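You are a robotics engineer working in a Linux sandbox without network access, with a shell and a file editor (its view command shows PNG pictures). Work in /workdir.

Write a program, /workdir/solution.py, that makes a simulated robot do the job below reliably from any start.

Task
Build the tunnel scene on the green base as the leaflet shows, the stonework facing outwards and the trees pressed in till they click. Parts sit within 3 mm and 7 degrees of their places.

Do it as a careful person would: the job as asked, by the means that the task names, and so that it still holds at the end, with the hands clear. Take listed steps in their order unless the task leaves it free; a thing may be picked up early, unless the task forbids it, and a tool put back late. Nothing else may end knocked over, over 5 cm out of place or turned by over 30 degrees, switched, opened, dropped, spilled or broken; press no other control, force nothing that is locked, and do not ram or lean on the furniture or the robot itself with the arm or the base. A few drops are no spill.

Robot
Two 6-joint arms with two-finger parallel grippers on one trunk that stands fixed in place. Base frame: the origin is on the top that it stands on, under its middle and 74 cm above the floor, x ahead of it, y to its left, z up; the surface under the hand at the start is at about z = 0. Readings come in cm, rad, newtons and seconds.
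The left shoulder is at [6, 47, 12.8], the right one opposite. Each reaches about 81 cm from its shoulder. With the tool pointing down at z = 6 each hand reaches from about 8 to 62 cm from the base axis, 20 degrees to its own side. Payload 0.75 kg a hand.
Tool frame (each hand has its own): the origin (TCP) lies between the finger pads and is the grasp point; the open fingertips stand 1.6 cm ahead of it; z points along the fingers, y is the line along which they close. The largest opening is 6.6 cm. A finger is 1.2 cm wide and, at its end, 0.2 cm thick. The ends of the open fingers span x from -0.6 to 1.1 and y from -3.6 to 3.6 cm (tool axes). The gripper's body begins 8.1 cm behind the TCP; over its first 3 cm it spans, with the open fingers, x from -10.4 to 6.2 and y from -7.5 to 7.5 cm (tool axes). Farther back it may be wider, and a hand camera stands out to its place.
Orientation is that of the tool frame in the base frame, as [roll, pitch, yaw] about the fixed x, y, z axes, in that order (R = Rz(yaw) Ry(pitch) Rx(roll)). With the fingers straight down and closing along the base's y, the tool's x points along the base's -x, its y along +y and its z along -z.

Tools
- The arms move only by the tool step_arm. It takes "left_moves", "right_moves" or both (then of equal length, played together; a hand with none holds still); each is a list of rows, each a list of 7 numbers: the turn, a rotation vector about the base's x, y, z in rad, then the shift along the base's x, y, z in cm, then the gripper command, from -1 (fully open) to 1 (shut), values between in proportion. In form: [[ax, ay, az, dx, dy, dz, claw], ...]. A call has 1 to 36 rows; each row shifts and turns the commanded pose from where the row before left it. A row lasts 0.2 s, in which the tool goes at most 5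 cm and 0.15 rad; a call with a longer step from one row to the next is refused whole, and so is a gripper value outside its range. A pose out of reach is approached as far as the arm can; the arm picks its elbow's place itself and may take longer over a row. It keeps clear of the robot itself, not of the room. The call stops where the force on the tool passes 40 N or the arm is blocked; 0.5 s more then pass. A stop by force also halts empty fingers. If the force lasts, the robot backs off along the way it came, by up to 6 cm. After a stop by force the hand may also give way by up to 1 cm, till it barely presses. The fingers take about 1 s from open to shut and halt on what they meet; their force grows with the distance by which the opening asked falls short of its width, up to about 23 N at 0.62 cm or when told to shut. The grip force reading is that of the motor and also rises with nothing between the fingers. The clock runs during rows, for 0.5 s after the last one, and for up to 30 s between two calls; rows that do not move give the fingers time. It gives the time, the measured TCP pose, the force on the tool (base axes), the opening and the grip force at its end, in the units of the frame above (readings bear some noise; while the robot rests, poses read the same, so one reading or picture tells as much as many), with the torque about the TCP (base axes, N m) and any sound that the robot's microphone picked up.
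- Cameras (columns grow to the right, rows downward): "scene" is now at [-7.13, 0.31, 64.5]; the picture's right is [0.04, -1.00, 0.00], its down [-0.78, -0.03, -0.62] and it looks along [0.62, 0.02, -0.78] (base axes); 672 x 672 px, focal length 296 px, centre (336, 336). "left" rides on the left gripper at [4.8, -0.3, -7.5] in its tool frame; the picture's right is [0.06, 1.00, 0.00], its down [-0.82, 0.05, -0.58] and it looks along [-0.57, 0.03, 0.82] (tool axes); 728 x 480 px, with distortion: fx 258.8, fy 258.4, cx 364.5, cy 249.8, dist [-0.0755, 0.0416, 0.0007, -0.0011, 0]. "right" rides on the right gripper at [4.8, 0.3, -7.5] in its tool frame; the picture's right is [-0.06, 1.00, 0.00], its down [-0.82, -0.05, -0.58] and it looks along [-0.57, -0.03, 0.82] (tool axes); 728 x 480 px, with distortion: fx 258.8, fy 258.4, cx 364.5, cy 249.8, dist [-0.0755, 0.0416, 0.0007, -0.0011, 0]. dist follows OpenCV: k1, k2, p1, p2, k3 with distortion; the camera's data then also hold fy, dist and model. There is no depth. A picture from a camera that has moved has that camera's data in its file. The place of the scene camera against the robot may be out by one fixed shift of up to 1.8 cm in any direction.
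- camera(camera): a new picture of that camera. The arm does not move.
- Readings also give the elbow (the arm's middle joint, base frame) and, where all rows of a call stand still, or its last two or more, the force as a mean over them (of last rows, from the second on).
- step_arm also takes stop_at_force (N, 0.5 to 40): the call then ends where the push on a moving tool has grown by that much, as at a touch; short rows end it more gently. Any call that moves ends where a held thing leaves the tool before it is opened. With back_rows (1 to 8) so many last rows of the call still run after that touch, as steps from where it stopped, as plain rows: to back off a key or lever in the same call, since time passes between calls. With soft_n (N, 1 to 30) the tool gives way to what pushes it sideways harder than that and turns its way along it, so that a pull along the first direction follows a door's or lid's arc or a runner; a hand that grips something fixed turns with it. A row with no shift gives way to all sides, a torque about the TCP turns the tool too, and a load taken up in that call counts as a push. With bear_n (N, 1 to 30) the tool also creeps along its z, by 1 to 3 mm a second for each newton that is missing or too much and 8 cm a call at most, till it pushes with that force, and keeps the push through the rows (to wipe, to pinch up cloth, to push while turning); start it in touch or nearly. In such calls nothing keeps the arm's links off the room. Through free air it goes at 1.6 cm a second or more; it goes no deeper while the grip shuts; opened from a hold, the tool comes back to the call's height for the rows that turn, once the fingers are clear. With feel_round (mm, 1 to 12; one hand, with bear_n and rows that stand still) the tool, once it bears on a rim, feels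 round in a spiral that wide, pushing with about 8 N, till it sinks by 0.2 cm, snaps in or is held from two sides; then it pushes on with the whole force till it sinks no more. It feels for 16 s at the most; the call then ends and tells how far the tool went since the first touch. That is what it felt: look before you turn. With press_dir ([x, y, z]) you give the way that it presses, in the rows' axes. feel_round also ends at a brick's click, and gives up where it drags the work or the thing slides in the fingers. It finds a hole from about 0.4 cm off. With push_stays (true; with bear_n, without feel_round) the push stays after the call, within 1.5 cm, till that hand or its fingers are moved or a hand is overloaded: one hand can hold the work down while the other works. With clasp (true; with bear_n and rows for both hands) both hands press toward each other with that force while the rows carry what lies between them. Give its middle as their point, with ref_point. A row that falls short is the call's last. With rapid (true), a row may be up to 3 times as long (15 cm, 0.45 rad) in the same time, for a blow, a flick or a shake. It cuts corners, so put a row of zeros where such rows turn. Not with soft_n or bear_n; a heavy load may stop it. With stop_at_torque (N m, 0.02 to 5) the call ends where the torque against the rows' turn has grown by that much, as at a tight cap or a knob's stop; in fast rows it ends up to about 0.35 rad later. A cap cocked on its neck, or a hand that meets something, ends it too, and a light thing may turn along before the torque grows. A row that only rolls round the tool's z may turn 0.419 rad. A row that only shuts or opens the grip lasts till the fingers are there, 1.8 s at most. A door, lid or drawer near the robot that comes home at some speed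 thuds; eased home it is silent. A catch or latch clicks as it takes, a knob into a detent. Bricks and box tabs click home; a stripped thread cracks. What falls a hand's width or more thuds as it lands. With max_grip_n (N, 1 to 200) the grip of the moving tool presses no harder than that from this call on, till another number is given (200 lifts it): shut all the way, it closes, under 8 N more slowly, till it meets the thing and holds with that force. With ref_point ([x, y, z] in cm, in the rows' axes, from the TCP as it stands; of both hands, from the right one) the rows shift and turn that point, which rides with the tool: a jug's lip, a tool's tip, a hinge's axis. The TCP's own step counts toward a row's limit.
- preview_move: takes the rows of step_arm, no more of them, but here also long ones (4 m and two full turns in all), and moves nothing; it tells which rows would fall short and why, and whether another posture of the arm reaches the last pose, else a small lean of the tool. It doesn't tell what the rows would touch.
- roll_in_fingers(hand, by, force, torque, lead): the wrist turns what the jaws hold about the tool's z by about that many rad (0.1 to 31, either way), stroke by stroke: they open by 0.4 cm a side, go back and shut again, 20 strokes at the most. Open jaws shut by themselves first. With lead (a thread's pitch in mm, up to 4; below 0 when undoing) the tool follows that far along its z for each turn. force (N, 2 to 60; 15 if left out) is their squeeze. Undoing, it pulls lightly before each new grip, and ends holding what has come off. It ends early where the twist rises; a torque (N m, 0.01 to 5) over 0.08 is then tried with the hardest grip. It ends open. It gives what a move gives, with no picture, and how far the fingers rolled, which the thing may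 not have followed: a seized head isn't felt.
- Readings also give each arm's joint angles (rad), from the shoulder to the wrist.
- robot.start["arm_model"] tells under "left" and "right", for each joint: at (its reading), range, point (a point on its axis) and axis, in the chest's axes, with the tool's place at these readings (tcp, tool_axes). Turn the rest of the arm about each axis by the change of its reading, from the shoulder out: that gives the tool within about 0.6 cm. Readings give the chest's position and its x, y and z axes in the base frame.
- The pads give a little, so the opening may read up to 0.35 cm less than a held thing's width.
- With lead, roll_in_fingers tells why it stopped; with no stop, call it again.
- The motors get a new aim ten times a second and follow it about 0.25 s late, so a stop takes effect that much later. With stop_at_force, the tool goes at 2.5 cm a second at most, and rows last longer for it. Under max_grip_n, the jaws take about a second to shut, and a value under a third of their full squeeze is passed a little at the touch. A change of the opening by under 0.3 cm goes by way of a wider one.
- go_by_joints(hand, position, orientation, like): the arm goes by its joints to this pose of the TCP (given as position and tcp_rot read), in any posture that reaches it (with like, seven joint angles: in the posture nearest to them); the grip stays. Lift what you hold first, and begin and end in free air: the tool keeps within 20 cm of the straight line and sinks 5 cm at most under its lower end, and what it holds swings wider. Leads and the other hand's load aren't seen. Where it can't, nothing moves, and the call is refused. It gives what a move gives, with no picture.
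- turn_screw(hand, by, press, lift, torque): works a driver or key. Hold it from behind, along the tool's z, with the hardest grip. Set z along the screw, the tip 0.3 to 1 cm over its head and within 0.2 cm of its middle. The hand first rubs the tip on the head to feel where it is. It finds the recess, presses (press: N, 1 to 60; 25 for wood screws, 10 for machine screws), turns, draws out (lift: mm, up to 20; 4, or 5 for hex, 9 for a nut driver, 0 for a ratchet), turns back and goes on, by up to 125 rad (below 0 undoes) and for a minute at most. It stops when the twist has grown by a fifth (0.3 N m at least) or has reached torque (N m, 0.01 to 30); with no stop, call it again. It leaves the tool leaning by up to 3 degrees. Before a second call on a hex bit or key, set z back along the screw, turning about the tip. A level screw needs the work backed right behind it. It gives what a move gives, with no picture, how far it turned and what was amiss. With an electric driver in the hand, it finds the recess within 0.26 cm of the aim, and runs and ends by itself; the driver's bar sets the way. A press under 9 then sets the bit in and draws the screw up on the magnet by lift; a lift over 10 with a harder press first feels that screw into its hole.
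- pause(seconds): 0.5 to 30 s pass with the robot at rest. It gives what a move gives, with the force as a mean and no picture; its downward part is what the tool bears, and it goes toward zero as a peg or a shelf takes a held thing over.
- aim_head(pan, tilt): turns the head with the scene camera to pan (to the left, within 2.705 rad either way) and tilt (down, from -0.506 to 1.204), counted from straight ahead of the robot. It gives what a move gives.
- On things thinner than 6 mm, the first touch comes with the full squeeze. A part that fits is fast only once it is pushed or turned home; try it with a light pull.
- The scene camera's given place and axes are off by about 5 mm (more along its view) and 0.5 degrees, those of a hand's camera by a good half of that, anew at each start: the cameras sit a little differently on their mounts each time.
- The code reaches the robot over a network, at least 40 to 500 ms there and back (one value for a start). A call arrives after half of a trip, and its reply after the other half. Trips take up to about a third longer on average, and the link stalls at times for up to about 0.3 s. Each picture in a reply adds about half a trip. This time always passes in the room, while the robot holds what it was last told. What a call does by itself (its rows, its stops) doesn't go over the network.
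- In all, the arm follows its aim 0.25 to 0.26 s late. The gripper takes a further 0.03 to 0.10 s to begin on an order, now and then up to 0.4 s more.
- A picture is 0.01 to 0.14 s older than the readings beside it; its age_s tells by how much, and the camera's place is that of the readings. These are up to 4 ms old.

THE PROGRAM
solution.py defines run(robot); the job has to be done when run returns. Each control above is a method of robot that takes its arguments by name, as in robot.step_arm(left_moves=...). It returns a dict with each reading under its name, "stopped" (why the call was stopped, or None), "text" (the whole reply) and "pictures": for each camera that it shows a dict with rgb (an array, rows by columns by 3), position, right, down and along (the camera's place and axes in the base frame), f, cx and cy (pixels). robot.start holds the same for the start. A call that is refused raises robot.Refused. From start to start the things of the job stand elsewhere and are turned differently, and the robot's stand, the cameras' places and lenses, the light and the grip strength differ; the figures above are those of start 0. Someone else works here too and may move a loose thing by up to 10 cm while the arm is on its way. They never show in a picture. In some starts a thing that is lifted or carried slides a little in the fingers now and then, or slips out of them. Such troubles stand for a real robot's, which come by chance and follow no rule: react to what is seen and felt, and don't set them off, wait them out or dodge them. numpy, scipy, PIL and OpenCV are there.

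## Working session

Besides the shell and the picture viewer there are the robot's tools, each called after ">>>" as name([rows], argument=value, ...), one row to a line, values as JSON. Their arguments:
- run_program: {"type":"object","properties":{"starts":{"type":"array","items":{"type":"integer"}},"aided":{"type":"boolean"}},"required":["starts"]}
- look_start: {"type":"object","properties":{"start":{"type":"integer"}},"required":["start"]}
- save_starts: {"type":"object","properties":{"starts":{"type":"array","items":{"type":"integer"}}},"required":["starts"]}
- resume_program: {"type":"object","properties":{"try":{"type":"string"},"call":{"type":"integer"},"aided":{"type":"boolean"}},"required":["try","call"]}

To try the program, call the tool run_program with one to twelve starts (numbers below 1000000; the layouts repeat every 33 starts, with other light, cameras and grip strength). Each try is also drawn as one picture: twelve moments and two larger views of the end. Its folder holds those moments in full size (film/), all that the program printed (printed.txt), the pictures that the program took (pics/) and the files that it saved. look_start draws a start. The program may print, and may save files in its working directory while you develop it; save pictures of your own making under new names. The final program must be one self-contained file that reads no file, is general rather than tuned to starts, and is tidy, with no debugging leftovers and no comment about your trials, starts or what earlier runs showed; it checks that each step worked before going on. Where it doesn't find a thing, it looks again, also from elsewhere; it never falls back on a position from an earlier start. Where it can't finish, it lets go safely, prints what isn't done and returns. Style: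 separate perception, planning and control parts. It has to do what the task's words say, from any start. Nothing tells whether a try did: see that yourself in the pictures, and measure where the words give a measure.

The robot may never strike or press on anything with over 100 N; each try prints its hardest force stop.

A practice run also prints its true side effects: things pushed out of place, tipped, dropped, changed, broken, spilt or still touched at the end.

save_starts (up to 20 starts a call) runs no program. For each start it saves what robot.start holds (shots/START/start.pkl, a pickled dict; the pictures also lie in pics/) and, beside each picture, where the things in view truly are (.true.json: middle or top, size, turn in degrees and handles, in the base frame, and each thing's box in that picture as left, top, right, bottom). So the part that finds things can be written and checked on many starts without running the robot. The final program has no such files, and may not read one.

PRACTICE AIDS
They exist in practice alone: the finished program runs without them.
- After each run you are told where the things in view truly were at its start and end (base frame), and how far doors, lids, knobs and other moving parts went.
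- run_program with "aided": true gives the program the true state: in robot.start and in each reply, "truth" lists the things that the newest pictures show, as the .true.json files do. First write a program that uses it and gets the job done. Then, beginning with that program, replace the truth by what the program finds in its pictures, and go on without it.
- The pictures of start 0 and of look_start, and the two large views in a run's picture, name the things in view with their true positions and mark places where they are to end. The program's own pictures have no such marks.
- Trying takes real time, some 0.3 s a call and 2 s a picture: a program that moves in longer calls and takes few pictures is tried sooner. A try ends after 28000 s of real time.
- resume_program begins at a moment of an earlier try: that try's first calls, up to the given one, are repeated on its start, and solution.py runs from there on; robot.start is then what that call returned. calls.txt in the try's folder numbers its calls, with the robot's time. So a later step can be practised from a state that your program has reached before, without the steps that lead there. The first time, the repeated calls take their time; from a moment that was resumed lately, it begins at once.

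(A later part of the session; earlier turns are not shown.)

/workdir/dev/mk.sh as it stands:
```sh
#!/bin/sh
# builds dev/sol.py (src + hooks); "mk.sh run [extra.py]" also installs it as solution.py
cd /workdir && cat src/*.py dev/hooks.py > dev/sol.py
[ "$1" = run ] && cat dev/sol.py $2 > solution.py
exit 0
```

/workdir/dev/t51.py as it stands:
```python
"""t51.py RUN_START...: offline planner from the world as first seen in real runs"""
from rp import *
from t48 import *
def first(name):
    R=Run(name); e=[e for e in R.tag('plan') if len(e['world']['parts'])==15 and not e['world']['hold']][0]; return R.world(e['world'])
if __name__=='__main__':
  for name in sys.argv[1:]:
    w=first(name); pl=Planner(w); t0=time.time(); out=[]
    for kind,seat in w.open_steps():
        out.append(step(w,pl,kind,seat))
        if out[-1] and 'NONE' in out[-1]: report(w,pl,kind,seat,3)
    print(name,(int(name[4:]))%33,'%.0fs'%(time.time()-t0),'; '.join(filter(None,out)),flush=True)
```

```bash
cd /workdir/dev && ./mk.sh && (timeout 560 ./py t51.py 020_165 020_166 020_172 020_175 020_177 020_178 020_180 020_184 020_187 020_190 020_191 020_196 > t51a.txt 2>&1 &) ; cd /workdir && cat src/d_perception.py
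```

```text
# ======================================================================================
# Perception: pictures and edge fitting
# ======================================================================================
# A tint is (log red/green, log blue/green, log brightness), counted from the colour of the mat.
# For each material: its mean tint, the spread of the tint, and how the hues drift with brightness.

TINTS = {
    WOOD: ((0.18, -0.235, -0.15), (0.040, 0.040, 0.33), (-0.14, 0.11)),
    MAT: ((0.00, 0.00, -0.08), (0.016, 0.018, 0.33), (0.00, 0.01)),
    GRASS: ((-0.025, -0.50, -0.43), (0.036, 0.036, 0.26), (0.08, 0.10)),
    STONE: ((0.11, -0.07, -0.65), (0.032, 0.036, 0.42), (-0.05, 0.10)),
    TURF: ((0.085, -0.27, -0.85), (0.025, 0.038, 0.33), (-0.01, 0.05)),
    LEAF: ((-0.205, -0.72, -1.09), (0.052, 0.085, 0.30), (-0.08, 0.22)),
    BARK: ((0.215, -0.15, -1.10), (0.035, 0.042, 0.33), (-0.08, 0.09)),
    BRICK: ((0.32, -0.20, -1.30), (0.070, 0.055, 0.35), (-0.05, 0.08)),
    SLATE: ((0.035, 0.055, -0.80), (0.022, 0.030, 0.27), (-0.05, 0.08)),
    CREAM: ((0.11, -0.17, -0.45), (0.030, 0.035, 0.35), (-0.03, 0.05)),
    ROBOT: ((0.10, -0.08, -1.52), (0.050, 0.075, 0.45), (-0.03, 0.02)),
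}
TINT_MEAN, TINT_SPREAD, TINT_DRIFT = (np.array(column, np.float32) for column in zip(*TINTS.values()))
PLAIN_WHITE = np.array([0.0, -0.04, 5.15], np.float32)


def tint_misfit(tints, material):
    """Squared distance of tints from a material's, in units of its spread."""
    off = tints - TINT_MEAN[material]
    off[..., :2] -= off[..., 2:] * TINT_DRIFT[material]
    return (off / TINT_SPREAD[material]) ** 2 @ np.ones(3, np.float32)


class Picture:
    """One picture with its lens, its place in the world, and the robot's parts that may be in view."""

    def __init__(self, name, data):
        self.name = name
        self.light = cv2.GaussianBlur((data["rgb"].astype(np.float32) + 8) ** 2, (0, 0), 0.6)
        self.size = np.array(self.light.shape[1::-1])
        self.focal = np.array([data["f"], data.get("fy", data["f"])], float)
        self.centre = np.array([data["cx"], data["cy"]]) - 0.5
        self.distortion = np.array(data.get("dist", np.zeros(5)), float)
        axes = np.column_stack([data["right"], data["down"], data["along"]])
        self.reported = pose(data["position"], turn(rotvec(axes)))
        self.pose, self.white, self.robot_solids = self.reported, PLAIN_WHITE, []

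    @property
    def eye(self):
        return self.pose[:3, 3]

    def project(self, points):
        local = (points - self.eye) @ self.pose[:3, :3]
        x, y = np.clip(local[:, :2] / np.maximum(local[:, 2:], 1e-3), -9, 9).T
        k1, k2, p1, p2, k3 = self.distortion
        r = x * x + y * y
        gain = 1 + r * (k1 + r * (k2 + r * k3))
        bent = [x * gain + 2 * p1 * x * y + p2 * (r + 2 * x * x), y * gain + p1 * (r + 2 * y * y) + 2 * p2 * x * y]
        return np.column_stack(bent) * self.focal + self.centre

    def frames(self, pixels, border=3):
        return ((pixels > border) & (pixels < self.size - 1 - border)).all(-1)

    def sample(self, pixels):
        """The light at a two-dimensional array of pixel positions."""
        return cv2.remap(self.light, pixels.astype(np.float32), None, cv2.INTER_LINEAR, borderMode=cv2.BORDER_REPLICATE)

    def tints(self, light):
        return np.log(light) @ np.float32([[3, 0, 1], [-3, -3, 1], [0, 3, 1]]) / 6 - self.white

    def sees(self, points, solids):
        """Which points lie in the picture with nothing before them."""
        rays = points - self.eye
        hit = cast(solids + self.robot_solids, self.eye, rays)[0]
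        return self.frames(self.project(points)) & ((1 - hit) * length(rays) < 0.15)

    def outline(self, shape, T, solids):
        """The edge points of a shape that should show, and on which side of each its material lies.

        The side is 1 for the left, -1 for the right, and 0 for both, as at a crease.
        """
        eye = apply(inverse(T), self.eye)
        toward = eye - shape.points
        left, right = (toward * shape.left).sum(1) > 0, (toward * shape.right).sum(1) > 0
        side = left.astype(int) - (right & ~shape.marked)
        crease = left & shape.sharp & (shape.material != LEAF) & (shape.material != ROBOT)
        index = np.flatnonzero((side != 0) | crease)
        index = index[self.frames(self.project(apply(T, shape.points[index])))]
        depth = length(toward[index])
        rays = -toward[index] @ T[:3, :3].T
        clear = (1 - shape.cast(eye, -toward[index])[0]) * depth < 0.05
        clear &= (1 - cast(solids, self.eye, rays)[0]) * depth < 0.12
        beside = unit(np.cross(rays, shape.tangents[index] @ T[:3, :3].T)) * depth[:, None] * 4 / self.focal[0]
        robot = [solid for solid in self.robot_solids if ROBOT not in shape.materials]
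        clear &= (cast(robot, self.eye, np.vstack([rays + beside, rays - beside]))[0] > 1).reshape(2, -1).all(0)
        return index[clear], side[index[clear]]

    def match_edges(self, shape, T, index, side, reach):
        """Searches across each edge point, `reach` pixels either way, for the edge in the picture.

        Gives the pixels found, the edge normals, how good each find is, and each point's share of the outline.
        A close view counts in coarser pixels, since it shows more detail than the shapes have.
        """
        points = apply(T, shape.points[index])
        pixels = self.project(points)
        zoom = np.maximum(self.focal[0] / 16 / length(points - self.eye), 1)[:, None]
        along = (self.project(points + 0.01 * shape.tangents[index] @ T[:3, :3].T) - pixels) * 100 / zoom
        share = np.minimum(length(along) * shape.lengths[index] / 4, 1) * np.where(side == 0, 0.5, 1)
        along = unit(along) * zoom
        outward = along @ [[0, 1], [-1, 0]] * np.where(side < 0, -1, 1)[:, None]
        step = 0.5 if reach <= 6 else 1.0
        flank = round(2 / step)
        offsets = step * np.arange(-round(reach / step) - flank, round(reach / step) + flank + 1)
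        lines = pixels[:, None] + offsets[:, None] * outward[:, None]
        light = sum(self.sample(lines + k * along[:, None]) for k in (-1.4, 0, 1.4)) / 3
        slope = np.linalg.norm(np.gradient(light, step, axis=1), axis=2)
        tints = self.tints(light)
        likeness = 1 / (1 + tint_misfit(tints, shape.material[index, None]) / 12) ** 2
        inner, outer = likeness[:, :-2 * flank], likeness[:, 2 * flank:]
        before, here, after = (slope[:, flank + k:len(offsets) - flank + k] for k in (-1, 0, 1))
        contrast = np.linalg.norm((tints[:, :-2 * flank] - tints[:, 2 * flank:]) * (2.5, 2.0, 1.0), axis=2)
        crispness = here / light[:, flank:-flank].mean(2)
        fitting = np.where(side[:, None] == 0, 0.15 + 0.6 * np.minimum(inner, outer),
                           0.1 + 0.3 * inner + 0.9 * np.sqrt(np.maximum(inner - outer, 0)))
        quality = (np.clip(contrast / 0.25 - 0.15, 0, 1) * crispness / (crispness + 0.15) * fitting
                   * ((here >= before) & (here > after)))
        offsets = offsets[flank:-flank]
        best = np.arange(len(index)), (quality * np.exp(-(offsets / reach) ** 2)).argmax(1)
        curve = np.minimum(before[best] - 2 * here[best] + after[best], -1e-6)
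        offset = offsets[best[1]] + step * np.clip(0.5 * (before[best] - after[best]) / curve, -1, 1)
        return pixels + offset[:, None] * outward, outward / zoom ** 2, np.minimum(2 * quality[best], 1), share


class Fit:
    """The pose at which a shape's edges lie best on those in some pictures.

    It starts at `start` and is drawn toward `expected`, whose covariance is `spread`. Afterwards `spread` is
    the covariance of the result, `extent` tells how much outline was in view and `agreement` which share of
    it was found.
    """

    def __init__(self, shape, pictures, solids, expected, spread, reaches, start=None):
        self.pose = expected if start is None else start
        stiffness = np.linalg.inv(spread)
        self.spread, self.agreement, self.extent = spread, 0.0, 0.0
        outlined = None
        for reach in reaches:
            if outlined is None or np.abs(gap(self.pose, outlined) * np.repeat([1, shape.radius], 3)).max() > 0.12:
                outlined = self.pose
                outlines = [(picture, *picture.outline(shape, self.pose, solids)) for picture in pictures]
            matches = [(picture, shape.points[index], *picture.match_edges(shape, self.pose, index, side, reach))
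                       for picture, index, side in outlines if len(index)]
            for tolerance in np.maximum(reach * np.array([1.0, 0.6, 0.4]), 1.0):
                self._improve(matches, expected, stiffness, tolerance)
        self.trusted = self.agreement > 0.45 and self.extent > 20

    def _improve(self, matches, expected, stiffness, tolerance):
        """One step of robust least squares."""
        H, g = stiffness.copy(), stiffness @ gap(expected, self.pose)
        agreeing = self.extent = 0.0
        for picture, points, found, normals, quality, share in matches:
            points = apply(self.pose, points)
            across = (picture.project((points + 1e-3 * np.eye(4, 3, -1)[:, None]).reshape(-1, 3)).reshape(4, -1, 2)
                      * normals).sum(2)
            by_shift = (across[1:] - across[0]).T * 1e3
            J = np.hstack([by_shift, np.cross(points - self.pose[:3, 3], by_shift)])
            miss = (found * normals).sum(1) - across[0]
            weight = quality * share / (1 + (miss / tolerance) ** 2) ** 2 / tolerance ** 2
            H += J.T @ (J * weight[:, None])
            g += J.T @ (weight * miss)
            agreeing += (np.minimum(2 * quality, 1) * share * np.exp(-(miss / 1.3) ** 2)).sum()
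            self.extent += share.sum()
        self.spread = np.linalg.inv(H)
        self.pose = nudged(self.pose, self.spread @ g)
        self.agreement = agreeing / max(self.extent, 1)


def spread_of(shift, twist):
    """A pose covariance from standard deviations, each one number or one for each axis."""
    return np.diag(np.concatenate([np.ones(3) * shift, np.ones(3) * twist]) ** 2)


# ======================================================================================
# Perception: where the robot and its cameras truly are
# ======================================================================================

def spot_base(picture, expected, reach, sweep, things=()):
    """Looks for the pattern of the base's top in a plan view around the expected pose; gives (pose, likeness)."""
    cell = 0.25
    xs, ys = np.arange(-66, 67) * cell, np.arange(-50, 51) * cell
    pattern = BASE.on_marked_top(grid(xs, ys, 0.0).reshape(-1, 3)).reshape(len(ys), -1).astype(np.float32) * 2 - 1
    pattern = cv2.GaussianBlur(pattern, (0, 0), 1.2)
    extra = round(reach / cell)
    span = np.arange(-72 - extra, 73 + extra) * cell
    points = apply(expected, grid(span, span, 0.0).reshape(-1, 3))
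    tints = picture.tints(picture.sample(picture.project(points).reshape(len(span), -1, 2)))
    green = np.clip((-tints[..., 1] - 1.2 * tints[..., 0] - 0.3) / 0.12, -1, 1)
    green = (green * picture.sees(points, list(things)).reshape(green.shape)).astype(np.float32)
    middle, best = (len(span) - 1) / 2, (expected, -1.0)
    for yaw in np.arange(-sweep, sweep + 1e-6, 2 * DEG):
        upright = cv2.warpAffine(green, cv2.getRotationMatrix2D((middle, middle), yaw / DEG, 1), green.shape)
        _, score, _, (i, j) = cv2.minMaxLoc(cv2.matchTemplate(upright, pattern, cv2.TM_CCORR) / abs(pattern).sum())
        if score > best[1]:
            best = expected @ flat_pose(0, 0, 0, yaw) @ flat_pose(span[i] - xs[0], span[j] - ys[0]), score
    return best


class Calibration:
    """A Gaussian belief about the arms' joint errors and footings, the cameras' mounts and the base's place.

    Each arm also has a drift: a small further joint error that holds only near the present posture.
    """

    DRIFT = 0.0012
    FIRST = {"left": 0, "right": 24, "scene": 48, "base": 54}

    def __init__(self, stand):
        """`stand` is a rough pose of the robot's frame in the world."""
        self.stand = stand
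        arm = ([0.025, 0.012, 0.015, 0.05, 0.05, 0.05] + [self.DRIFT] * 6
               + [1.6, 1.6, 0.2, 0.006, 0.006, 0.001] + [0.25] * 3 + [0.004] * 3)
        self.state = np.zeros(60)
        self.spread = np.diag(np.square(2 * arm + [1.2] * 3 + [0.012] * 3 + [0.3, 0.3, 0.005, 0.0003, 0.0003, 0.015]))
        self.postures = {}

    def _values(self, name, group, state):
        first = self.FIRST[name] + 6 * group
        return (self.state if state is None else state)[..., first:first + 6]

    def joint_errors(self, hand, state=None):
        return self._values(hand, 0, state) + self._values(hand, 1, state)

    def footing(self, hand, state=None):
        return nudged(self.stand @ SHOULDER[hand], self._values(hand, 2, state))

    def trunk(self):
        return shifted(self.stand, np.mean([self._values(hand, 2, None)[:3] for hand in HANDS], 0))

    def base(self, state=None):
        return nudged(ORIGIN, self._values("base", 0, state))

    def tool(self, hand, q, state=None):
        """The true tool pose at the given joint readings."""
        return self.footing(hand, state) @ tool_pose(q + self.joint_errors(hand, state))

    def readings(self, hand, T, least_elbow=0.0):
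        """The joint readings at which the tool truly has the given pose."""
        q = joint_angles(inverse(self.footing(hand)) @ T, least_elbow) - self.joint_errors(hand)
        return (q + np.pi) % (2 * np.pi) - np.pi

    def camera(self, picture, state=None):
        if picture.name == "scene":
            return nudged(self.stand @ picture.reported, self._values("scene", 0, state))
        mount = nudged(CAMERA_MOUNT[picture.name], self._values(picture.name, 3, state))
        return self.tool(picture.name, self.postures[picture.name], state) @ mount

    def note_posture(self, picture):
        """Takes the joint readings from a hand camera's reported place; the drift fades with the way gone."""
        hand = picture.name
        q = joint_angles(inverse(SHOULDER[hand]) @ picture.reported @ inverse(CAMERA_MOUNT[hand]))
        keep = np.ones(60)
        self._values(hand, 1, keep)[:] = np.exp(-length(q - self.postures.get(hand, q)) - 0.02)
        self.state *= keep
        self.spread = self.spread * np.outer(keep, keep) + np.diag((1 - keep ** 2) * self.DRIFT ** 2)
        self.postures[hand] = q

    def loosen_base(self, shift):
        """Allows for the base having been pushed by about so much."""
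        self.spread[54:, 54:] += spread_of((shift, shift, 0), (0, 0, shift / 12))

    def _apparent(self, picture, body):
        """Where a body seems to be from the picture's present place, and how that depends on the state."""
        states = self.state + 1e-5 * np.eye(61, 60, -1)
        poses = picture.pose @ inverse(self.camera(picture, states)) @ body(states)
        return poses[0], gap(poses[1:], poses[0]).T * 1e5

    def doubt(self, picture, body, points):
        """By how many pixels points of a body may lie off their expected places."""
        T, J = self._apparent(picture, body)
        sizes, axes = np.linalg.eigh(J @ self.spread @ J.T)
        pixels = picture.project(apply(T, points))
        moved = picture.project(apply(nudged(T, (axes * np.sqrt(abs(sizes))).T), points).reshape(-1, 3))
        off = np.sqrt(((moved.reshape(6, -1, 2) - pixels) ** 2).sum((0, 2)))[picture.frames(pixels)]
        return np.median(off) if len(off) else 0.0

    def observe(self, picture, shape, body, solids, reaches, slack, start=None):
        """Fits a shape whose pose is body(state) and, if its edges agree, learns from the fit.

        `slack` is how far, in cm, a fit may err as a whole.
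        """
        expected, J = self._apparent(picture, body)
        loose = spread_of(slack, slack / 15)
        before = J @ self.spread @ J.T + loose
        fit = Fit(shape, [picture], solids, expected, before, reaches, start)
        if fit.trusted:
            prior = self.state.copy()
            for _ in range(3):
                T, J = self._apparent(picture, body)
                total = J @ self.spread @ J.T + loose
                gain = self.spread @ J.T @ np.linalg.inv(total)
                self.state = prior + gain @ (gap(fit.pose, T) + J @ (self.state - prior))
            after = np.linalg.inv(np.linalg.inv(fit.spread) - np.linalg.inv(before) + np.linalg.inv(total))
            self.spread = self.spread - gain @ (total - after) @ gain.T
            self.spread = (self.spread + self.spread.T) / 2
            picture.pose = self.camera(picture)
        return fit
```

```bash
cd /workdir && cat src/g_control.py
```

```text
# ======================================================================================
# Control: moving the soft arms
# ======================================================================================

FAST, LADEN, SLOW, CREEP = 4.5, 3.0, 1.2, 0.15  # paces, in cm a row


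class Setback(Exception):
    """A step has not gone as planned; the job looks again and plans anew."""


class Link:
    """The connection to the robot, with its newest readings. It passes the sounds of catches on to a listener."""

    def __init__(self, robot):
        self.robot, self.readings, self.listener = robot, robot.start, lambda hand, sound: None
        self.arms = {hand: Arm(self, hand) for hand in HANDS}

    def step(self, hand, rows):
        """Plays rows; tells whether all of them were in reach."""
        try:
            self.readings = self.robot.step_arm(**{hand + "_moves": rows})
        except self.robot.Refused as refusal:
            raise Setback(f"a move was refused: {refusal}") from refusal
        for sound in re.findall("snap|click|pop", str(self.readings.get("heard"))):
            self.listener(hand, sound)
        if self.readings["stopped"]:
            for arm in self.arms.values():
                arm.guess_command(arm.q)
            raise Setback(self.readings["stopped"])
        return "out of reach" not in self.readings["text"]

    def picture(self, name):
        picture = Picture(name, self.robot.camera(camera=name)["pictures"][name])
        if name in HANDS:
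            self.arms[name].note_camera_place(picture.reported)
        return picture


class Arm:
    """One arm. Its motors' aims are set so as to make up for gravity and for friction in the joints.

    Rows only shift the commanded pose, which can't be read, so the belief about it is corrected after free moves.
    """

    FRICTION = np.array([0.0050, 0.0105, 0.0080, 0.0030, 0.0035, 0.0050])
    SOFTNESS = np.array([0, 3.8, 4.5, 36, 22, 33]) * 1e-5  # rad for each N cm
    ROWS_PER_CALL = 36

    def __init__(self, link, hand):
        self.link, self.hand = link, hand
        self.claw, self.reading_errors = -1.0, []
        self.guess_command(self.q + self.sag(self.q))

    def guess_command(self, aims):
        """Sets the belief about the commanded pose from the motors' likely aims."""
        self.command, self.free_moves = tool_pose(aims), 0

    def _reading(self):
        position, angles = (self.link.readings[self.hand + key] for key in ("_position", "_tcp_rot"))
        return pose(position, Rotation.from_euler("xyz", angles).as_matrix())

    def note_camera_place(self, reported):
        """The reading of the tool is off by a fixed shift from what the camera's reported place implies."""
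        self.reading_errors.append(gap(self._reading(), reported @ inverse(CAMERA_MOUNT[self.hand]))[:3])

    @property
    def q(self):
        error = np.mean(self.reading_errors or [0], axis=0)
        return joint_angles(inverse(SHOULDER[self.hand]) @ shifted(self._reading(), -error))

    @property
    def opening(self):
        return self.link.readings[self.hand + "_opening"]

    @staticmethod
    def sag(q):
        """How far each motor has to aim past a joint angle to hold it against gravity."""
        upper, fore, tool = (T[..., :3, :] for T in link_poses(q))
        hand = tool[..., 2] - 0.1 * tool[..., 0]
        levers = [np.vecdot(v, np.cross(upper[..., 1], Z)) for v in (fore[..., 3] / FOREARM, fore[..., 2], hand)]
        twists = [np.vecdot(np.cross(Z, hand), axis) for axis in (fore[..., 2], fore[..., 1], tool[..., 2])]
        return -1e-3 * np.stack([0 * levers[0], 18.5 * levers[0] + 8.3 * levers[1] + 1.6 * levers[2],
                                 10.1 * levers[1] + 0.8 * levers[2],
                                 10.9 * twists[0], 6.7 * twists[1], 9.8 * twists[2]], -1)

    def give(self, force):
        """How far the joints give way when the tool presses straight down with some force."""
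        heights = tool_pose(self.q + 1e-5 * np.eye(7, 6, -1))[:, 2, 3]
        return force * self.SOFTNESS * (heights[1:] - heights[0]) * 1e5

    def _send(self, poses):
        """Leads the commanded pose through the given ones, a row each unless the step is too long for that."""
        aims = [self.command]
        for T in poses:
            aims.extend(between(aims[-1], T, int(stride(gap(T, aims[-1])) / 4.9) + 1))
        for first in range(0, len(aims) - 1, self.ROWS_PER_CALL):
            batch = np.array(aims[first:first + self.ROWS_PER_CALL + 1])
            steps = gap(batch[1:], batch[:-1]).tolist()
            in_reach = self.link.step(self.hand, [[*step[3:], *step[:3], self.claw] for step in steps])
            self.command, holding = batch[-1], self.q + self.sag(self.q)
            if not in_reach or stride(gap(self.command, tool_pose(holding))) > 4:
                self.guess_command(holding)
                raise Setback(f"the {self.hand} arm hasn't got to where it was sent")

    def follow(self, path, pace, touching=False):
        """Goes through a list of joint readings and comes to rest with no joint about to slip."""
        path = densified(np.vstack([self.q, path]), 0.02)
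        rows_gone = np.cumsum([0, *stride(gap(tool_pose(path[1:]), tool_pose(path[:-1]))) / pace + 1e-9])
        count = 1 if rows_gone[-1] < 0.4 else int(rows_gone[-1] + 2.5)
        speeds = np.minimum(1, np.minimum(0.5 * np.arange(1, count + 1), 0.35 * np.arange(count, 0, -1)))
        marks = np.cumsum(speeds) / speeds.sum() * rows_gone[-1]
        wanted = np.column_stack([np.interp(marks, rows_gone, joint) for joint in path.T])
        lean, aims = np.zeros(6), []
        for before, q in zip([path[0], *wanted], wanted):
            lean = np.clip(lean + (q - before) / 0.0006, -1, 1)
            aims.append(q + self.sag(q) + lean * self.FRICTION)
        rest = path[-1] + self.sag(path[-1])
        self._send(tool_pose(np.array(aims + [aims[-1]] * 2 + [rest])))
        moved = np.ptp(path, axis=0) > 0.02
        if moved.any() and not touching:
            self.free_moves += 1
            error = np.clip(self.q - path[-1], -0.03, 0.03) * moved
            self.command = tool_pose(rest + error / min(self.free_moves, 5))

    def set_grip(self, opening, rows=2):
        self.claw = float(np.clip(1 - 2 * opening / WIDE_OPEN, -1, 1))
        self._send([self.command] * rows)


def stride(steps):
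    """The size of steps in cm, with a turn counted like the shift that takes as long."""
    return np.maximum(length(steps[..., :3]), 33 * length(steps[..., 3:]))


class Pilot:
    """Moves the hands to poses in the world."""

    HOVER = 0.45  # the height over a narrow place at which a part is lined up
    LIGHT_PUSH = 0.7  # aiming so far past what stops the tool presses it with some 5 N

    def __init__(self, world, planner):
        self.world, self.planner, self.arms, self.calibration = world, planner, world.arms, world.calibration

    def travel(self, hand, postures, tries=7):
        """Goes to the first of the postures to which there is a way; tells whether there was one."""
        for q in islice(postures, 8):
            path, free = self.planner.route(hand, q, tries)
            if free:
                self.arms[hand].follow(path, LADEN if self.world.load(hand) else FAST)
                return True
        return False

    def travel_to(self, hand, T):
        if not self.travel(hand, [self.calibration.readings(hand, T)], tries=50):
            raise Setback(f"there is no free way for the {hand} hand")

    def go_home(self, hand):
        """Takes an empty hand out of the way, slowly if room is tight, and opens it."""
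        if abs(self.arms[hand].q - HOME[hand]).max() > 0.05:
            path, free = self.planner.route(hand, HOME[hand], tries=50)
            if path is None:
                raise Setback(f"there is no way back for the {hand} hand")
            self.arms[hand].follow(path, FAST if free else SLOW, touching=not free)
        if self.arms[hand].claw > -1:
            self.arms[hand].set_grip(WIDE_OPEN)

    def glide(self, hand, *goals, touching=False, pace=SLOW):
        """Takes the tool slowly along straight lines."""
        corners = [self.world.tool(hand), *goals]
        path = self.calibration.readings(hand, np.concatenate([between(A, B, 6) for A, B in zip(corners, goals)]), 0.45)
        if not within_limits(path, margin=-0.06).all() or abs(np.diff([self.arms[hand].q, *path], axis=0)).max() > 0.4:
            raise Setback(f"the {hand} arm is at the end of its reach")
        self.arms[hand].follow(path, pace, touching)

    @contextmanager
    def way_back(self, hand, rise=0.0):
        """On a setback, the tool rises by so much and slowly returns to where it is now."""
        start = self.world.tool(hand)
        try:
            yield
        except Setback:
            self.glide(hand, shifted(self.world.tool(hand), rise * Z), start, touching=True)
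            raise

    def trim(self, hand, goal, point, height_slack=0.15):
        """Brings a point of the tool frame closely to where it is at the goal pose.

        The three big joints move in jerks, so small misses are taken out by a slight lean of the wrist.
        """
        slack = np.array([0.025, 0.025, height_slack / 2, 0.012, 0.012, 0.004])
        if stride(gap(goal, self.world.tool(hand))) > 1.0:
            self.glide(hand, goal)
        for attempt in range(7):
            q = self.arms[hand].q
            poses = self.calibration.tool(hand, q + 1e-5 * np.eye(7, 6, -1)) @ pose(point)
            miss, J = gap(goal @ pose(point), poses[0]) / slack, (gap(poses[1:], poses[0]) / slack).T * 1e5
            if abs(miss).max() < 2.0 + 0.3 * attempt:
                return
            options = []
            for big in product((0, 1), repeat=3):
                step = np.linalg.lstsq(np.vstack([J * (*big, 1, 1, 1), 10 * np.eye(6)]), [*miss, *[0] * 6])[0]
                options.append((length(J @ step - miss) ** 2 + (1 + 0.5 * attempt) * sum(big), step))
            step = min(options, key=lambda option: option[0])[1]
            self.arms[hand].follow([q + step / max(abs(step).max() / 0.08, 1)], SLOW, touching=True)
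        if (abs(apply(goal, point) - apply(self.world.tool(hand), point)) > 0.3 + 2 * slack[:3]).any():
            raise Setback(f"the {hand} hand is held up")

    def lower(self, hand, start, end):
        """Lowers the tool along a line in short steps, so that it only presses lightly on what may stop it.

        Gives the height over the end that is left.
        """
        line, stalls = gap(start, end), 0
        height = gap(self.world.tool(hand), end)[2]
        while height > 0.15 and stalls < 2:
            step = min(height, self.LIGHT_PUSH)
            aside = line[:3] * (1, 1, 0) * np.clip((height - step) / line[2], 0, 1)
            self.glide(hand, shifted(end, aside + (height - step) * Z), touching=True)
            before, height = height, gap(self.world.tool(hand), end)[2]
            stalls += before - height < 0.3 * step
        return height

    def press(self, hand, goal, point, force, radius=0.0):
        """Presses down toward a goal with some newtons, while a point of the tool frame circles and twists over it."""
        phases = np.linspace(0, 4 * np.pi, 25 if radius else 1)
        sizes = radius * np.minimum(1, np.minimum(phases, phases[::-1]) / 1.5)
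        steps = (np.outer(sizes * np.cos(phases), (1, 0, 0, 0, 0, 0))
                 + np.outer(sizes * np.sin(phases), (0, 1, 0, 0, 0, 0.04)))
        steps[:, 2] = gap(self.world.tool(hand), goal)[2] - 0.15
        path = self.calibration.readings(hand, nudged(goal @ pose(point), steps) @ pose(-point))
        self.arms[hand].follow(path - self.arms[hand].give(force), 0.35, touching=True)

    def shoulder_arc(self, hand, point):
        """How a point of the tool frame shifts, and the joints turn, per cm that the shoulder alone lifts it."""
        joints = np.eye(6)[1]
        places = apply(self.calibration.tool(hand, self.arms[hand].q + np.outer([0, 1e-4], joints)), point)
        shift = (places[1] - places[0]) * 1e4
        return shift / shift[2], joints / shift[2]

    def relax(self, hand):
        self.arms[hand].follow([self.arms[hand].q], SLOW, touching=True)
```

```bash
cd /workdir && cat src/e_parts.py
```

```text
# ======================================================================================
# Perception: finding and measuring the parts
# ======================================================================================

DIRECTIONS = unit(np.array([v for v in product(range(-2, 3), repeat=3) if 2 in np.abs(v)], float))
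RIGHT_ANGLES = Rotation.create_group("O").as_matrix()
ATTITUDES = np.concatenate([turn(yaw * Z) @ RIGHT_ANGLES for yaw in np.arange(4) * np.pi / 8])
LOOSE = spread_of(0.4, 0.1)  # the doubt about a pose that has been found by colours alone


@cache
class Skin:
    """Patches that cover a shape's surface, and from which directions the shape itself doesn't hide them."""

    def __init__(self, shape, samples=20000):
        triangles = np.concatenate([hull.points[hull.simplices] for hull in shape.hulls])
        normals = np.concatenate([hull.equations[:, :3] for hull in shape.hulls])
        materials = np.repeat(shape.materials, [hull.nsimplex for hull in shape.hulls])
        areas = length(np.cross(triangles[:, 1] - triangles[:, 0], triangles[:, 2] - triangles[:, 0])) / 2
        face = RANDOM.choice(len(areas), samples, p=areas / areas.sum())
        points = np.einsum("nk,nkc->nc", RANDOM.dirichlet((1, 1, 1), samples), triangles[face])
        outside = shape.distance(points + 0.01 * normals[face]) > 0
        points, face = points[outside], face[outside]
        size = np.sqrt(areas.sum() * outside.mean() / 150)
        keys = np.column_stack([np.round(points / size), np.round(normals[face] * 0.9), materials[face]])
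        keys, patch, counts = np.unique(keys, axis=0, return_inverse=True, return_counts=True)
        sums = np.column_stack([np.bincount(patch, column) for column in np.hstack([points, normals[face]]).T])
        self.points = (sums[:, :3] / counts[:, None]).astype(np.float32)
        self.areas = (sums[:, 3:] * areas.sum() / samples).astype(np.float32)
        self.materials = keys[:, -1].astype(int)
        self.open = np.array([shape.cast(eye, self.points - eye)[0] > 0.99 for eye in 50 * DIRECTIONS])
        self.open |= DIRECTIONS @ unit(self.areas).T < 0.1


class View:
    """A square cut from a picture around some place.

    For each cell and material, `gain` tells from -1 to 1 how much the colour speaks for that material and
    against the solids that are known to be there.
    """

    def __init__(self, picture, solids, centre, radius, cells=128):
        self.picture, self.solids, self.cells = picture, solids, cells
        along = unit(centre - picture.eye)
        right = unit(np.cross(picture.pose[:3, 1], along))
        self.pose = pose(picture.eye, np.column_stack([right, np.cross(along, right), along]))
        self.pitch = 2 * radius / length(centre - picture.eye) / cells
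        span = (np.arange(cells) - (cells - 1) / 2) * self.pitch
        self.rays = grid(span, span, 1.0).reshape(-1, 3) @ self.pose[:3, :3].T
        depth, known = (a.reshape(cells, cells) for a in cast(solids + picture.robot_solids, picture.eye, self.rays))
        pixels = picture.project(picture.eye + self.rays).reshape(cells, cells, 2)
        tints = picture.tints(picture.sample(pixels))
        likeness = np.array([np.maximum(-3.5 * np.log1p(tint_misfit(tints, material) / 6), -5) for material in TINTS])
        background = np.max([np.where(widened(known == material, 1), likeness[material], -5) for material in TINTS], 0)
        telling = picture.frames(pixels) & (known != MOTLEY) & (known >= 0)
        telling[[0, -1], :] = telling[:, [0, -1]] = False
        self.gain = np.clip((likeness - background) / 2, -1, 1) * telling
        self.depth, self.known = np.where(telling, depth, 0).astype(np.float32), known

    def cell(self, local):
        """Row and column for points in the view's own axes."""
        scale = np.float32(1 / self.pitch) / np.maximum(local[..., 2], 0.1)
        return tuple(np.clip(local[..., k] * scale + self.cells / 2, 0, self.cells - 1).astype(int) for k in (1, 0))

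    def score(self, shape, poses):
        """Roughly the gain over a shape's outline, in square cm, for each of many poses."""
        skin, relative = Skin(shape), (inverse(self.pose) @ poses).astype(np.float32)
        local = apply(relative, skin.points)
        cell = self.cell(local)
        toward = unit(inverse(relative)[:, :3, 3] - shape.middle).astype(np.float32)
        shown = np.maximum(toward @ skin.areas.T, 0) * skin.open[(toward @ DIRECTIONS.T).argmax(1)]
        return (shown * self.gain[(skin.materials, *cell)] * (local[..., 2] < self.depth[cell] + 0.2)).sum(1)

    def density(self, shape, points):
        """How much of the surroundings of each point has the shape's colours."""
        local = apply(inverse(self.pose), points)
        blur = 0.35 * shape.radius / np.median(local[:, 2]) / self.pitch
        colour = cv2.GaussianBlur(np.maximum(self.gain[main_materials(shape)].max(0), 0), (0, 0), blur)
        return colour[self.cell(local)] * (local[:, 2] < self.depth[self.cell(local)])

    def cover(self, shape, T):
        """Gain and area inside a shape's outline, then those of a band around it, in square cm."""
        depth, material = (a.reshape(self.depth.shape) for a in cast([(shape, T)], self.picture.eye, self.rays))
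        size = self.pitch * length(apply(T, shape.middle) - self.picture.eye)
        inside = (depth < self.depth + 0.05) & (self.known != material)
        band = widened(material >= 0, 0.7 / size) & ~widened(material >= 0, 0.25 / size) & (self.depth > 0)
        beside = self.gain[main_materials(shape)].max(0)[band] > 0.5
        return np.array([self.gain[(material[inside], *np.nonzero(inside))].sum(), inside.sum(),
                         beside.sum(), band.sum()]) * size ** 2


def widened(mask, cells):
    return cv2.dilate(mask.astype(np.uint8), np.ones((2 * round(cells) + 1,) * 2, np.uint8)) > 0


@cache
def main_materials(shape):
    areas = np.bincount(Skin(shape).materials, length(Skin(shape).areas))
    return np.flatnonzero(areas > 0.25 * areas.sum())


def pattern_evidence(kind, T, pictures, solids):
    """Above zero where the pictures show a part's patterned face on the side on which the pose has it.

    A pattern makes the brightness vary along the face by more than the grain does, which the hue shows.
    """
    face, through = kind.pattern[0].reshape(-1, 3), kind.pattern[1]
    evidence = 0.0
    for picture in pictures:
        toward = apply(inverse(T), picture.eye) - face.mean(0)
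        facing = -unit(through) @ unit(toward)
        points = face if facing > 0 else face + through
        points = points[picture.sees(apply(T, points), solids)]
        if len(points) > 15:
            pixels = np.array([picture.project(apply(T, points + 0.14 * side * X)) for side in SIDES])
            grain, _, roughness = np.median(picture.tints(picture.sample(pixels)).std(0), 0)
            clarity = np.clip((abs(facing) * picture.focal[0] / length(toward) - 1.5) / 3.5, 0, 1)
            evidence += np.sign(facing) * clarity * np.clip(np.log(roughness / (0.009 + 2 * grain) + 1e-6), -1, 1)
    return evidence


class Sighting:
    """A part's pose as fitted to some views, with the measures of how well it explains them."""

    def __init__(self, kind, views, expected, spread, start=None):
        pictures, solids = [view.picture for view in views], views[0].solids
        fit = Fit(kind.shape, pictures, solids, expected, spread, (7, 5, 4, 3, 2), start)
        self.pose, self.spread, self.agreement, self.extent = fit.pose, fit.spread, fit.agreement, fit.extent
        gain, self.area, beside, band = sum(view.cover(kind.shape, self.pose) for view in views)
        self.support, self.spill = gain / max(self.area, 1), beside / max(band, 1)
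        self.pattern = pattern_evidence(kind, self.pose, pictures, solids) if kind.pattern else 1.0
        self.quality = self.agreement + 0.5 * (self.support - self.spill)
        self.present = self.agreement > 0.4 and self.agreement + self.support > 0.68
        self.merit = (gain - beside) * (0.5 + self.agreement) * (1 + 0.2 * np.tanh(self.pattern))


def climb(shape, views, poses, spread, rounds=9):
    """Improves many poses at once by ever smaller random steps, drops the worse ones and gives the best first."""
    jolt = np.linalg.cholesky(spread).T
    for k in range(rounds):
        steps = RANDOM.normal(size=(len(poses), max(8, 200 // len(poses)), 6)) @ jolt * 0.8 ** k
        steps[:, 0] = 0
        tried = nudged(poses[:, None] @ pose(shape.middle), steps) @ pose(-shape.middle)
        scores = sum(view.score(shape, tried.reshape(-1, 4, 4)) for view in views).reshape(len(poses), -1)
        kept = np.argsort(-scores.max(1))[:max(6, int(0.72 * len(poses)))]
        poses = tried[kept, scores.argmax(1)[kept]]
    return poses


def displacement(kind, A, B):
    """How far the corners of a part lie apart at two poses, at the most."""
    if kind.symmetry > 2:
        return length(apply(A, kind.shape.corners * Z) - apply(B, kind.shape.corners * Z)).max()
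    twins = B @ pose(rotation=spin(Z, np.arange(kind.symmetry) * 2 * np.pi / kind.symmetry))
    return length(apply(A, kind.shape.corners) - apply(twins, kind.shape.corners)).max(1).min()


def sits_at(kind, T, seat):
    """Whether a part at some pose is well within what the task allows for a seat; it can't truly be lower."""
    off = np.maximum(apply(T, kind.shape.middle) - apply(seat, kind.shape.middle), (-np.inf, -np.inf, 0))
    on_rim = kind is TRACK and abs(off @ seat[:3, 1]) > 0.12
    return not on_rim and length(off) < 0.25 and T[2, 2] > np.cos(4.5 * DEG) and displacement(kind, T, seat) < 0.55


def leans_at(kind, T, seat):
    """Whether a part is a portal that stands in a seat, but has tipped against the side of its slot."""
    tipped = [seat @ pose(-0.6 * Z, spin(X, lean)) @ pose(0.6 * Z) for lean in (-LEAN, LEAN)]
    return (kind is PORTAL and abs(T[:3, 2] @ seat[:3, 1]) > 0.45 * LEAN
            and min(displacement(kind, T, leaning) for leaning in tipped) < 0.65)


def distinct(kind, poses, count):
    """The first so many of the poses that differ clearly from one another."""
    kept = []
    for T in poses:
        if len(kept) < count and all(displacement(kind, T, other) > 0.2 * kind.shape.radius for other in kept):
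            kept.append(T)
    return kept


def right_way_round(kind, views, sighting, trust=0.0):
    """A sighting, or one with the part turned by right angles if its merit is greater by the share `trust`."""
    turned = sighting.pose @ pose(kind.shape.middle, RIGHT_ANGLES) @ pose(-kind.shape.middle)
    turned = turned[np.argsort(-sum(view.score(kind.shape, turned) for view in views))]
    rival = max((Sighting(kind, views, T, LOOSE) for T in distinct(kind, [sighting.pose, *turned], 5)[1:]),
                key=lambda s: s.merit)
    better = rival.present and rival.merit > sighting.merit + trust * abs(sighting.merit)
    return rival if better else sighting


def find_part(kind, views, centre, radius, likely):
    """Searches views from several sides for a part near a place; gives a sighting or None.

    Some likely poses are tried first, then all attitudes.
    """
    shape = kind.shape

    def promising(poses):
        scores = sum(view.score(shape, poses) for view in views)
        return poses[scores > max(0.7 * scores.max(), len(views))]

    perches = np.array([T for T in likely if length((T[:3, 3] - centre)[:2]) < radius])
    if len(perches):
        sightings = [Sighting(kind, views, T, spread_of(0.1, 0.02)) for T in promising(perches)]
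        sightings = [s for s in sightings if s.agreement > 0.45 and s.support > 0.5 and s.pattern > 0.1]
        if sightings:
            return max(sightings, key=lambda s: s.support * s.agreement)
    span = np.arange(-radius, radius + 0.1, 0.7)
    points = np.concatenate([grid(centre[0] + span, centre[1] + span, z).reshape(-1, 3)
                             for z in np.arange(TABLE_TOP + 0.4, 11, 0.7)])
    density = np.sort([view.density(shape, points) for view in views], 0)
    density = (density[-2] + density.mean(0)) / 2
    if density.max() < 0.15:
        return None
    poses = pose(points[density.argmax()], ATTITUDES) @ pose(-shape.middle)
    poses = promising(climb(shape, views, poses, spread_of(0.17 * shape.radius, 0.2), rounds=12))
    if not len(poses):
        return None
    best = max((Sighting(kind, views, T, LOOSE) for T in distinct(kind, poses, 3)), key=lambda s: s.merit)
    best = right_way_round(kind, views, best)
    central = abs(apply(best.pose, shape.middle) - centre)[:2].max() < radius + 1.5
    support, spill = (0.5, 0.25) if central else (0.8, 0.1)
    plain = best.agreement > 0.48 + 10 / max(best.extent, 1) and best.support > support and best.spill < spill
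    body = apply(best.pose, shape.probes[shape.probes[:, 2] >= 0])
    possible = all(solid.distance(apply(inverse(T), body)).min() > -0.55 for solid, T in views[0].solids)
    return best if plain and possible and best.pattern > 0.1 else None


def views_of(shape, T, pictures, solids):
    """Views around a shape's expected place, from those pictures that have it before them."""
    centre = apply(T, shape.middle)
    return [View(picture, solids, centre, 1.15 * shape.radius + 2) for picture in pictures
            if picture.frames(picture.project(centre[None]), border=-60)[0]]


def measure_again(kind, views, expected, pivot, play, upsets, trust=0.03):
    """Measures a part that is likely to be where it is expected, but may have given way.

    `play` is the covariance of its giving way and `upsets` are some larger ways to do so, in the axes of `pivot`.
    Another pose is believed only if its quality is better by `trust`.
    """

    def spread_at(point):
        lever = np.block([[np.eye(3), -skew(point - pivot[:3, 3])], [np.zeros((3, 3)), np.eye(3)]])
        lever = lever @ np.kron(np.eye(2), pivot[:3, :3])
        return lever @ play @ lever.T

    guesses = pivot @ upsets @ inverse(pivot) @ expected
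    starts = climb(kind.shape, views, guesses, spread_at(apply(expected, kind.shape.middle)))
    spread = spread_at(expected[:3, 3])
    firm = Sighting(kind, views, expected, 0.03 * spread + spread_of(0.03, 0.005))
    moved = max((Sighting(kind, views, expected, 4 * spread, start) for start in (expected, *starts[::2])),
                key=lambda s: s.quality)
    return firm if firm.quality > moved.quality - trust else moved


def measure_held(kind, views, expected, tool, grip):
    """A held part may slide down or swing between the pads."""
    pad = tool @ pose((PAD_X, 0, FINGERTIP - grip.beyond))
    slips = [pose(drop * pad[2, :3] * (1, 0, 1), spin(Y, size ** 3))
             for size in np.linspace(-1, 1, 11) for drop in (0, -0.7)]
    play = spread_of((0.25, 0.06, 0.25), (0.04, 0.12, 0.04))
    if grip.flat:
        play, held = spread_of((0.25, 0.015, 0.25), (0.004, 0.12, 0.003)), inverse(pad) @ expected
        across = held[:3, :3] @ grip.axis
        held = pose(rotation=swing(across, np.sign(across[1]) * Y)) @ held
        expected = pad @ shifted(held, -apply(held, grip.point) * Y)
    return measure_again(kind, views, expected, pad, play, np.array(slips))


def measure_resting(kind, views, expected, seated):
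    """A part at rest may have shifted or may lean. A seated one is less likely to, and a seated wall least."""
    leans = pose(-0.6 * Z, spin(X, np.array([-LEAN, 0, LEAN] * 2))) @ pose(0.6 * Z)
    trust = (0.14 if kind in WALLS else 0.08) if seated else 0.03
    return measure_again(kind, views, expected, expected, spread_of(0.15, 0.05), leans, trust)


def strange_spots(picture, solids, kinds):
    """The places, largest first, where a picture shows colours of the given kinds that nothing known explains."""
    view = View(picture, solids, apply(picture.pose, Z), 1.15, cells=400)
    materials = np.concatenate([main_materials(kind.shape) for kind in kinds])
    strange = (view.gain[materials].max(0) > 0.5) & ~widened(view.known == ROBOT, 2)
    strange = cv2.GaussianBlur(strange.astype(np.float32), (0, 0), 1.0) > 0.55
    count, labels = cv2.connectedComponents(strange.astype(np.uint8))
    spots = []
    for label in range(1, count):
        cells = np.flatnonzero(labels == label)
        depth, rays = view.depth.ravel()[cells], view.rays[cells]
        area = ((depth * view.pitch) ** 2 / length(rays)).sum()
        if area > 2.5:
            spots.append((area, picture.eye + (rays * depth[:, None] - unit(rays) * min(0.6 * area ** 0.5, 4)).mean(0)))
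    return [place for _, place in sorted(spots, key=lambda spot: -spot[0])]


def spot_leaflet(picture):
    """The pose of the leaflet, which hides a stretch of the table behind the board."""
    xs = np.arange(-45, 45.1, 0.5)
    points = np.concatenate([grid(xs, np.array([14.3 + 0.58 * up]), TABLE_TOP + up) for up in (2, 4, 6)])
    tints = picture.tints(picture.sample(picture.project(points.reshape(-1, 3)).reshape(3, -1, 2)))
    paper = np.sign(tint_misfit(tints, WOOD) - 14) * picture.sees(points.reshape(-1, 3), []).reshape(3, -1)
    return flat_pose(xs[np.convolve(paper.sum(0), np.ones(85), "same").argmax()], 0)


# ======================================================================================
# Perception: what is known of the table
# ======================================================================================

@dataclass(eq=False)
class Part:
    kind: Kind
    pose: np.ndarray
    seat: np.ndarray = None  # set once it has been seen to sit there


@dataclass(eq=False)
class Grasp:
    grip: Grip
    pose: np.ndarray  # of the tool, in the part's axes
    lead: float  # how far the tool has to back off to be free of the part


@dataclass(eq=False)
class Hold:
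    hand: str
    part: Part
    grasp: Grasp


class World:
    """The robot's belief about itself and the things on the table."""

    def __init__(self, calibration, arms):
        self.calibration, self.arms = calibration, arms
        self.parts, self.hold, self.leaflet = [], None, ORIGIN
        self.uncharted = True  # tall things may stand where none are known
        self.leads = []  # the places at which parts have gone missing
        self.clicked = []  # the seats in which a tree has been heard to take hold

    def tool(self, hand):
        return self.calibration.tool(hand, self.arms[hand].q)

    def load(self, hand):
        return self.hold.part if self.hold and self.hold.hand == hand else None

    def pose_of(self, part):
        if self.hold and self.hold.part is part:
            return self.tool(self.hold.hand) @ inverse(self.hold.grasp.pose)
        return part.pose if part.seat is None else self.calibration.base() @ part.seat

    def lose(self, part):
        self.leads.append(self.pose_of(part)[:3, 3] * (1, 1, 0))
        self.parts.remove(part)
        if self.hold and self.hold.part is part:
            self.hold = None

    def unseat(self, part):
        part.pose, part.seat = self.pose_of(part), None

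    def note_sound(self, hand, sound):
        """A tree snaps as it clicks in and pops if it comes loose again, in the hole nearest to the moving hand."""
        seat = min(TREE.seats, key=lambda seat: length(gap(self.calibration.base() @ seat, self.tool(hand))[:3]))
        self.clicked = [clicked for clicked in self.clicked if clicked is not seat] + [seat] * (sound != "pop")
        for part in self.parts:
            if part.seat is seat and not self.has_clicked(seat):
                self.unseat(part)

    def has_clicked(self, seat):
        return any(seat is clicked for clicked in self.clicked)

    def loose_parts(self, kind=None):
        return [part for part in self.parts if part.seat is None and kind in (None, part.kind)]

    def missing(self):
        """The kinds of which a part is unaccounted for, those that are easiest to tell first."""
        return [kind for kind in (HILL, SLOPE, HUT, TREE, TRACK, PORTAL, *WALLS)
                if sum(part.kind is kind for part in self.parts) < len(kind.seats)]

    def open_steps(self):
        return [(kind, seat) for kind, seat in STEPS if not any(part.seat is seat for part in self.parts)]

    def ground(self):
        return [(TABLE, ORIGIN), (BOARD, ORIGIN), (BASE, self.calibration.base())]

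    def fixtures(self):
        return ([(LEAFLET, self.leaflet), (MAST, self.calibration.trunk())]
                + [(shape, ORIGIN) for shape in (CABLES, *ROOM_WALLS)]
                + [(FOOT, self.calibration.footing(hand)) for hand in HANDS])

    def things(self, but=None):
        return [(part.kind.shape, self.pose_of(part)) for part in self.parts if part is not but]

    def solids(self, but=None):
        return self.ground() + self.fixtures() + self.things(but)

    def arm(self, hand, q=None, opening=None):
        """The solids of an arm as it stands, or at other joint readings."""
        q = self.arms[hand].q if q is None else q
        opening = self.arms[hand].opening if opening is None else opening
        return arm_solids(self.calibration.footing(hand), q + self.calibration.joint_errors(hand), opening)


class Eyes:
    """Places pictures in the world by the base and the board, and reads the parts from them."""

    MAT_SAMPLES = grid(np.arange(-15.5, 32), np.arange(-17.5, -11.6), MAT_TOP).reshape(-1, 3)
    GRASS_SAMPLES = grid(np.arange(-14.0, 15), np.array([-10.4, -3.0, 3.0, 10.4]), 0.0).reshape(-1, 3)

    def __init__(self, world):
        self.world, self.calibration = world, world.calibration
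        self.whites = {name: [] for name in (*HANDS, "scene")}
        self.jaws_seen = dict.fromkeys(HANDS, 0)

    def place(self, picture):
        name, calibration, world = picture.name, self.calibration, self.world
        if name in HANDS:
            calibration.note_posture(picture)
        picture.pose = calibration.camera(picture)
        picture.white = np.median(self.whites[name] or [PLAIN_WHITE], 0)
        if name in HANDS and self.jaws_seen[name] < 3 and world.arms[name].opening > WIDE_OPEN - 0.05:
            tool = partial(calibration.tool, name, calibration.postures[name])
            self.jaws_seen[name] += calibration.observe(picture, JAWS, tool, [], (20, 10, 5, 3, 2), 0.02).trusted
        picture.robot_solids = self._robot_solids(name)
        self._find_base(picture)
        on_board = world.things() + [(BASE, calibration.base())]
        calibration.observe(picture, BOARD, lambda state: ORIGIN, on_board, (3, 2), 0.03)
        picture.robot_solids = self._robot_solids(name)
        self._find_white(picture)
        return picture

    def _robot_solids(self, camera):
        return [solid for hand in HANDS for solid in self.world.arm(hand) if hand != camera or solid[0] is not PALM]

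    def _find_base(self, picture):
        """Fits the base's edges; if they aren't where they should be, searches for the base first."""
        calibration, things = self.calibration, self.world.things()
        doubt = calibration.doubt(picture, calibration.base, BASE.points[::20])
        start = spot_base(picture, calibration.base(), 10, 10 * DEG, things)[0] if doubt > 8 else None
        reaches = [reach for reach in (14, 8, 5, 3, 2) if reach < 5 * doubt + 3.1]
        fit = calibration.observe(picture, BASE, calibration.base, things, reaches, 0.01, start)
        if not fit.trusted and fit.extent > 150 and doubt < 3:
            start, likeness = spot_base(picture, calibration.base(), 11, 30 * DEG, things)
            fit = Fit(BASE, [picture], things, start, spread_of((0.3, 0.3, 0.01), (0.001, 0.001, 0.03)), (8, 5, 3, 2))
            if likeness > 0.3 and fit.agreement > 0.55:
                calibration.loosen_base(length(gap(fit.pose, calibration.base()) * np.repeat([1, 12], 3)))
                calibration.observe(picture, BASE, calibration.base, things, (3, 2), 0.01, fit.pose)

    def _find_white(self, picture):
        solids = self.world.solids()
        mat, grass = (points[picture.sees(points, solids)] for points in (self.MAT_SAMPLES, self.GRASS_SAMPLES))
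        if len(mat) > 30 and len(grass) > 30:
            mat, grass = (picture.tints(picture.sample(picture.project(points)[None]))[0] for points in (mat, grass))
            offset = np.float32([*np.median(mat, 0)[:2], np.percentile(grass[:, 2], 60) + 0.4])
            self.whites[picture.name].append(picture.white + offset)
            picture.white = np.median(self.whites[picture.name], 0)

    def discover(self, pictures, centre):
        """Adds to the world all missing parts that the pictures show near a place."""
        views = None
        for kind in self.world.missing():
            likely = [*kind.perches, *(self.calibration.base() @ seat for seat in kind.seats)]
            while kind in self.world.missing() and len(pictures) > 1:
                views = views or [View(picture, self.world.solids(), centre, 14, cells=192) for picture in pictures]
                sighting = find_part(kind, views, centre, 7.5, likely)
                if not sighting:
                    break
                self.world.parts.append(Part(kind, sighting.pose))
                views = None

    def has_vanished(self, part, picture):
        """Whether a picture plainly shows that a part is no longer at its place."""
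        shape, T = part.kind.shape, self.world.pose_of(part)
        view = View(picture, self.world.solids(but=part), apply(T, shape.middle), shape.radius + 1, cells=48)
        gain, area = view.cover(shape, T)[:2]
        return area > 4 and gain < 0.1 * area

    def measure(self, part, pictures):
        """A sighting of a known part near its believed pose, or None if the pictures show too little of that place."""
        expected, hold = self.world.pose_of(part), self.world.hold
        views = views_of(part.kind.shape, expected, pictures, self.world.solids(but=part))
        if sum(view.cover(part.kind.shape, expected)[1] for view in views) < 1:
            return None
        if hold and hold.part is part:
            return measure_held(part.kind, views, expected, self.world.tool(hold.hand), hold.grasp.grip)
        seated = any(sits_at(part.kind, expected, self.calibration.base() @ seat) for seat in part.kind.seats)
        sighting = measure_resting(part.kind, views, expected, seated)
        if part.seat is None and sighting.present:
            return right_way_round(part.kind, views, sighting, 0.15 if part.kind.pattern else 0.05)
        return sighting
```

```bash
sleep 240; cat /workdir/dev/t51a.txt | cut -c1-250
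```

```text
020_165 0 14s right0 l0(1,0|1.28)+r1(14,14|0.84) 
020_166 1 23s slope1 r7(23,22|1.98)+r0(0,0|1.31) ; tree2 l0(18,14|2.10)+l0(29,59|1.45) 
020_172 7 11s slope0 r0(0,0|1.60)+l0(7,7|0.98) 
020_175 10 24s hut0 r0(33,52|2.05)+r1(7,7|1.59) ; tree2 l3(8,22|1.62)+r0(29,59|0.82) 
020_177 12 11s hill0 r0(7,7|1.02)+l0(0,0|1.37) 
020_178 13 15s track1 r0(0,0|1.93)+r0(7,7|1.44) ; slope0 r0(0,0|1.63)+l0(7,7|1.17) 
020_180 15 26s right0 l0(0,0|1.38)+r0(0,0|0.86) ; hill0 r5(15,15|1.55)+r4(45,45|1.74)+r0(14,14|1.06) 
020_184 19 21s right0 l0(0,0|1.21)+r1(14,14|0.84) ; hut0 r0(24,30|1.77)+l0(29,59|0.68) ; tree0 l0(0,0|1.99)+r0(37,37|0.91) 
020_187 22 13s 
020_190 25 34s right0 l0(1,0|1.38)+r1(7,7|0.95) 
020_191 26 20s slope0 r0(0,0|1.49)+l8(22,22|0.97) 
020_196 31 14s hill0 r0(0,0|1.38)+l0(14,14|1.10) ; slope0 r0(0,0|1.51)+l8(22,22|0.95) 
```

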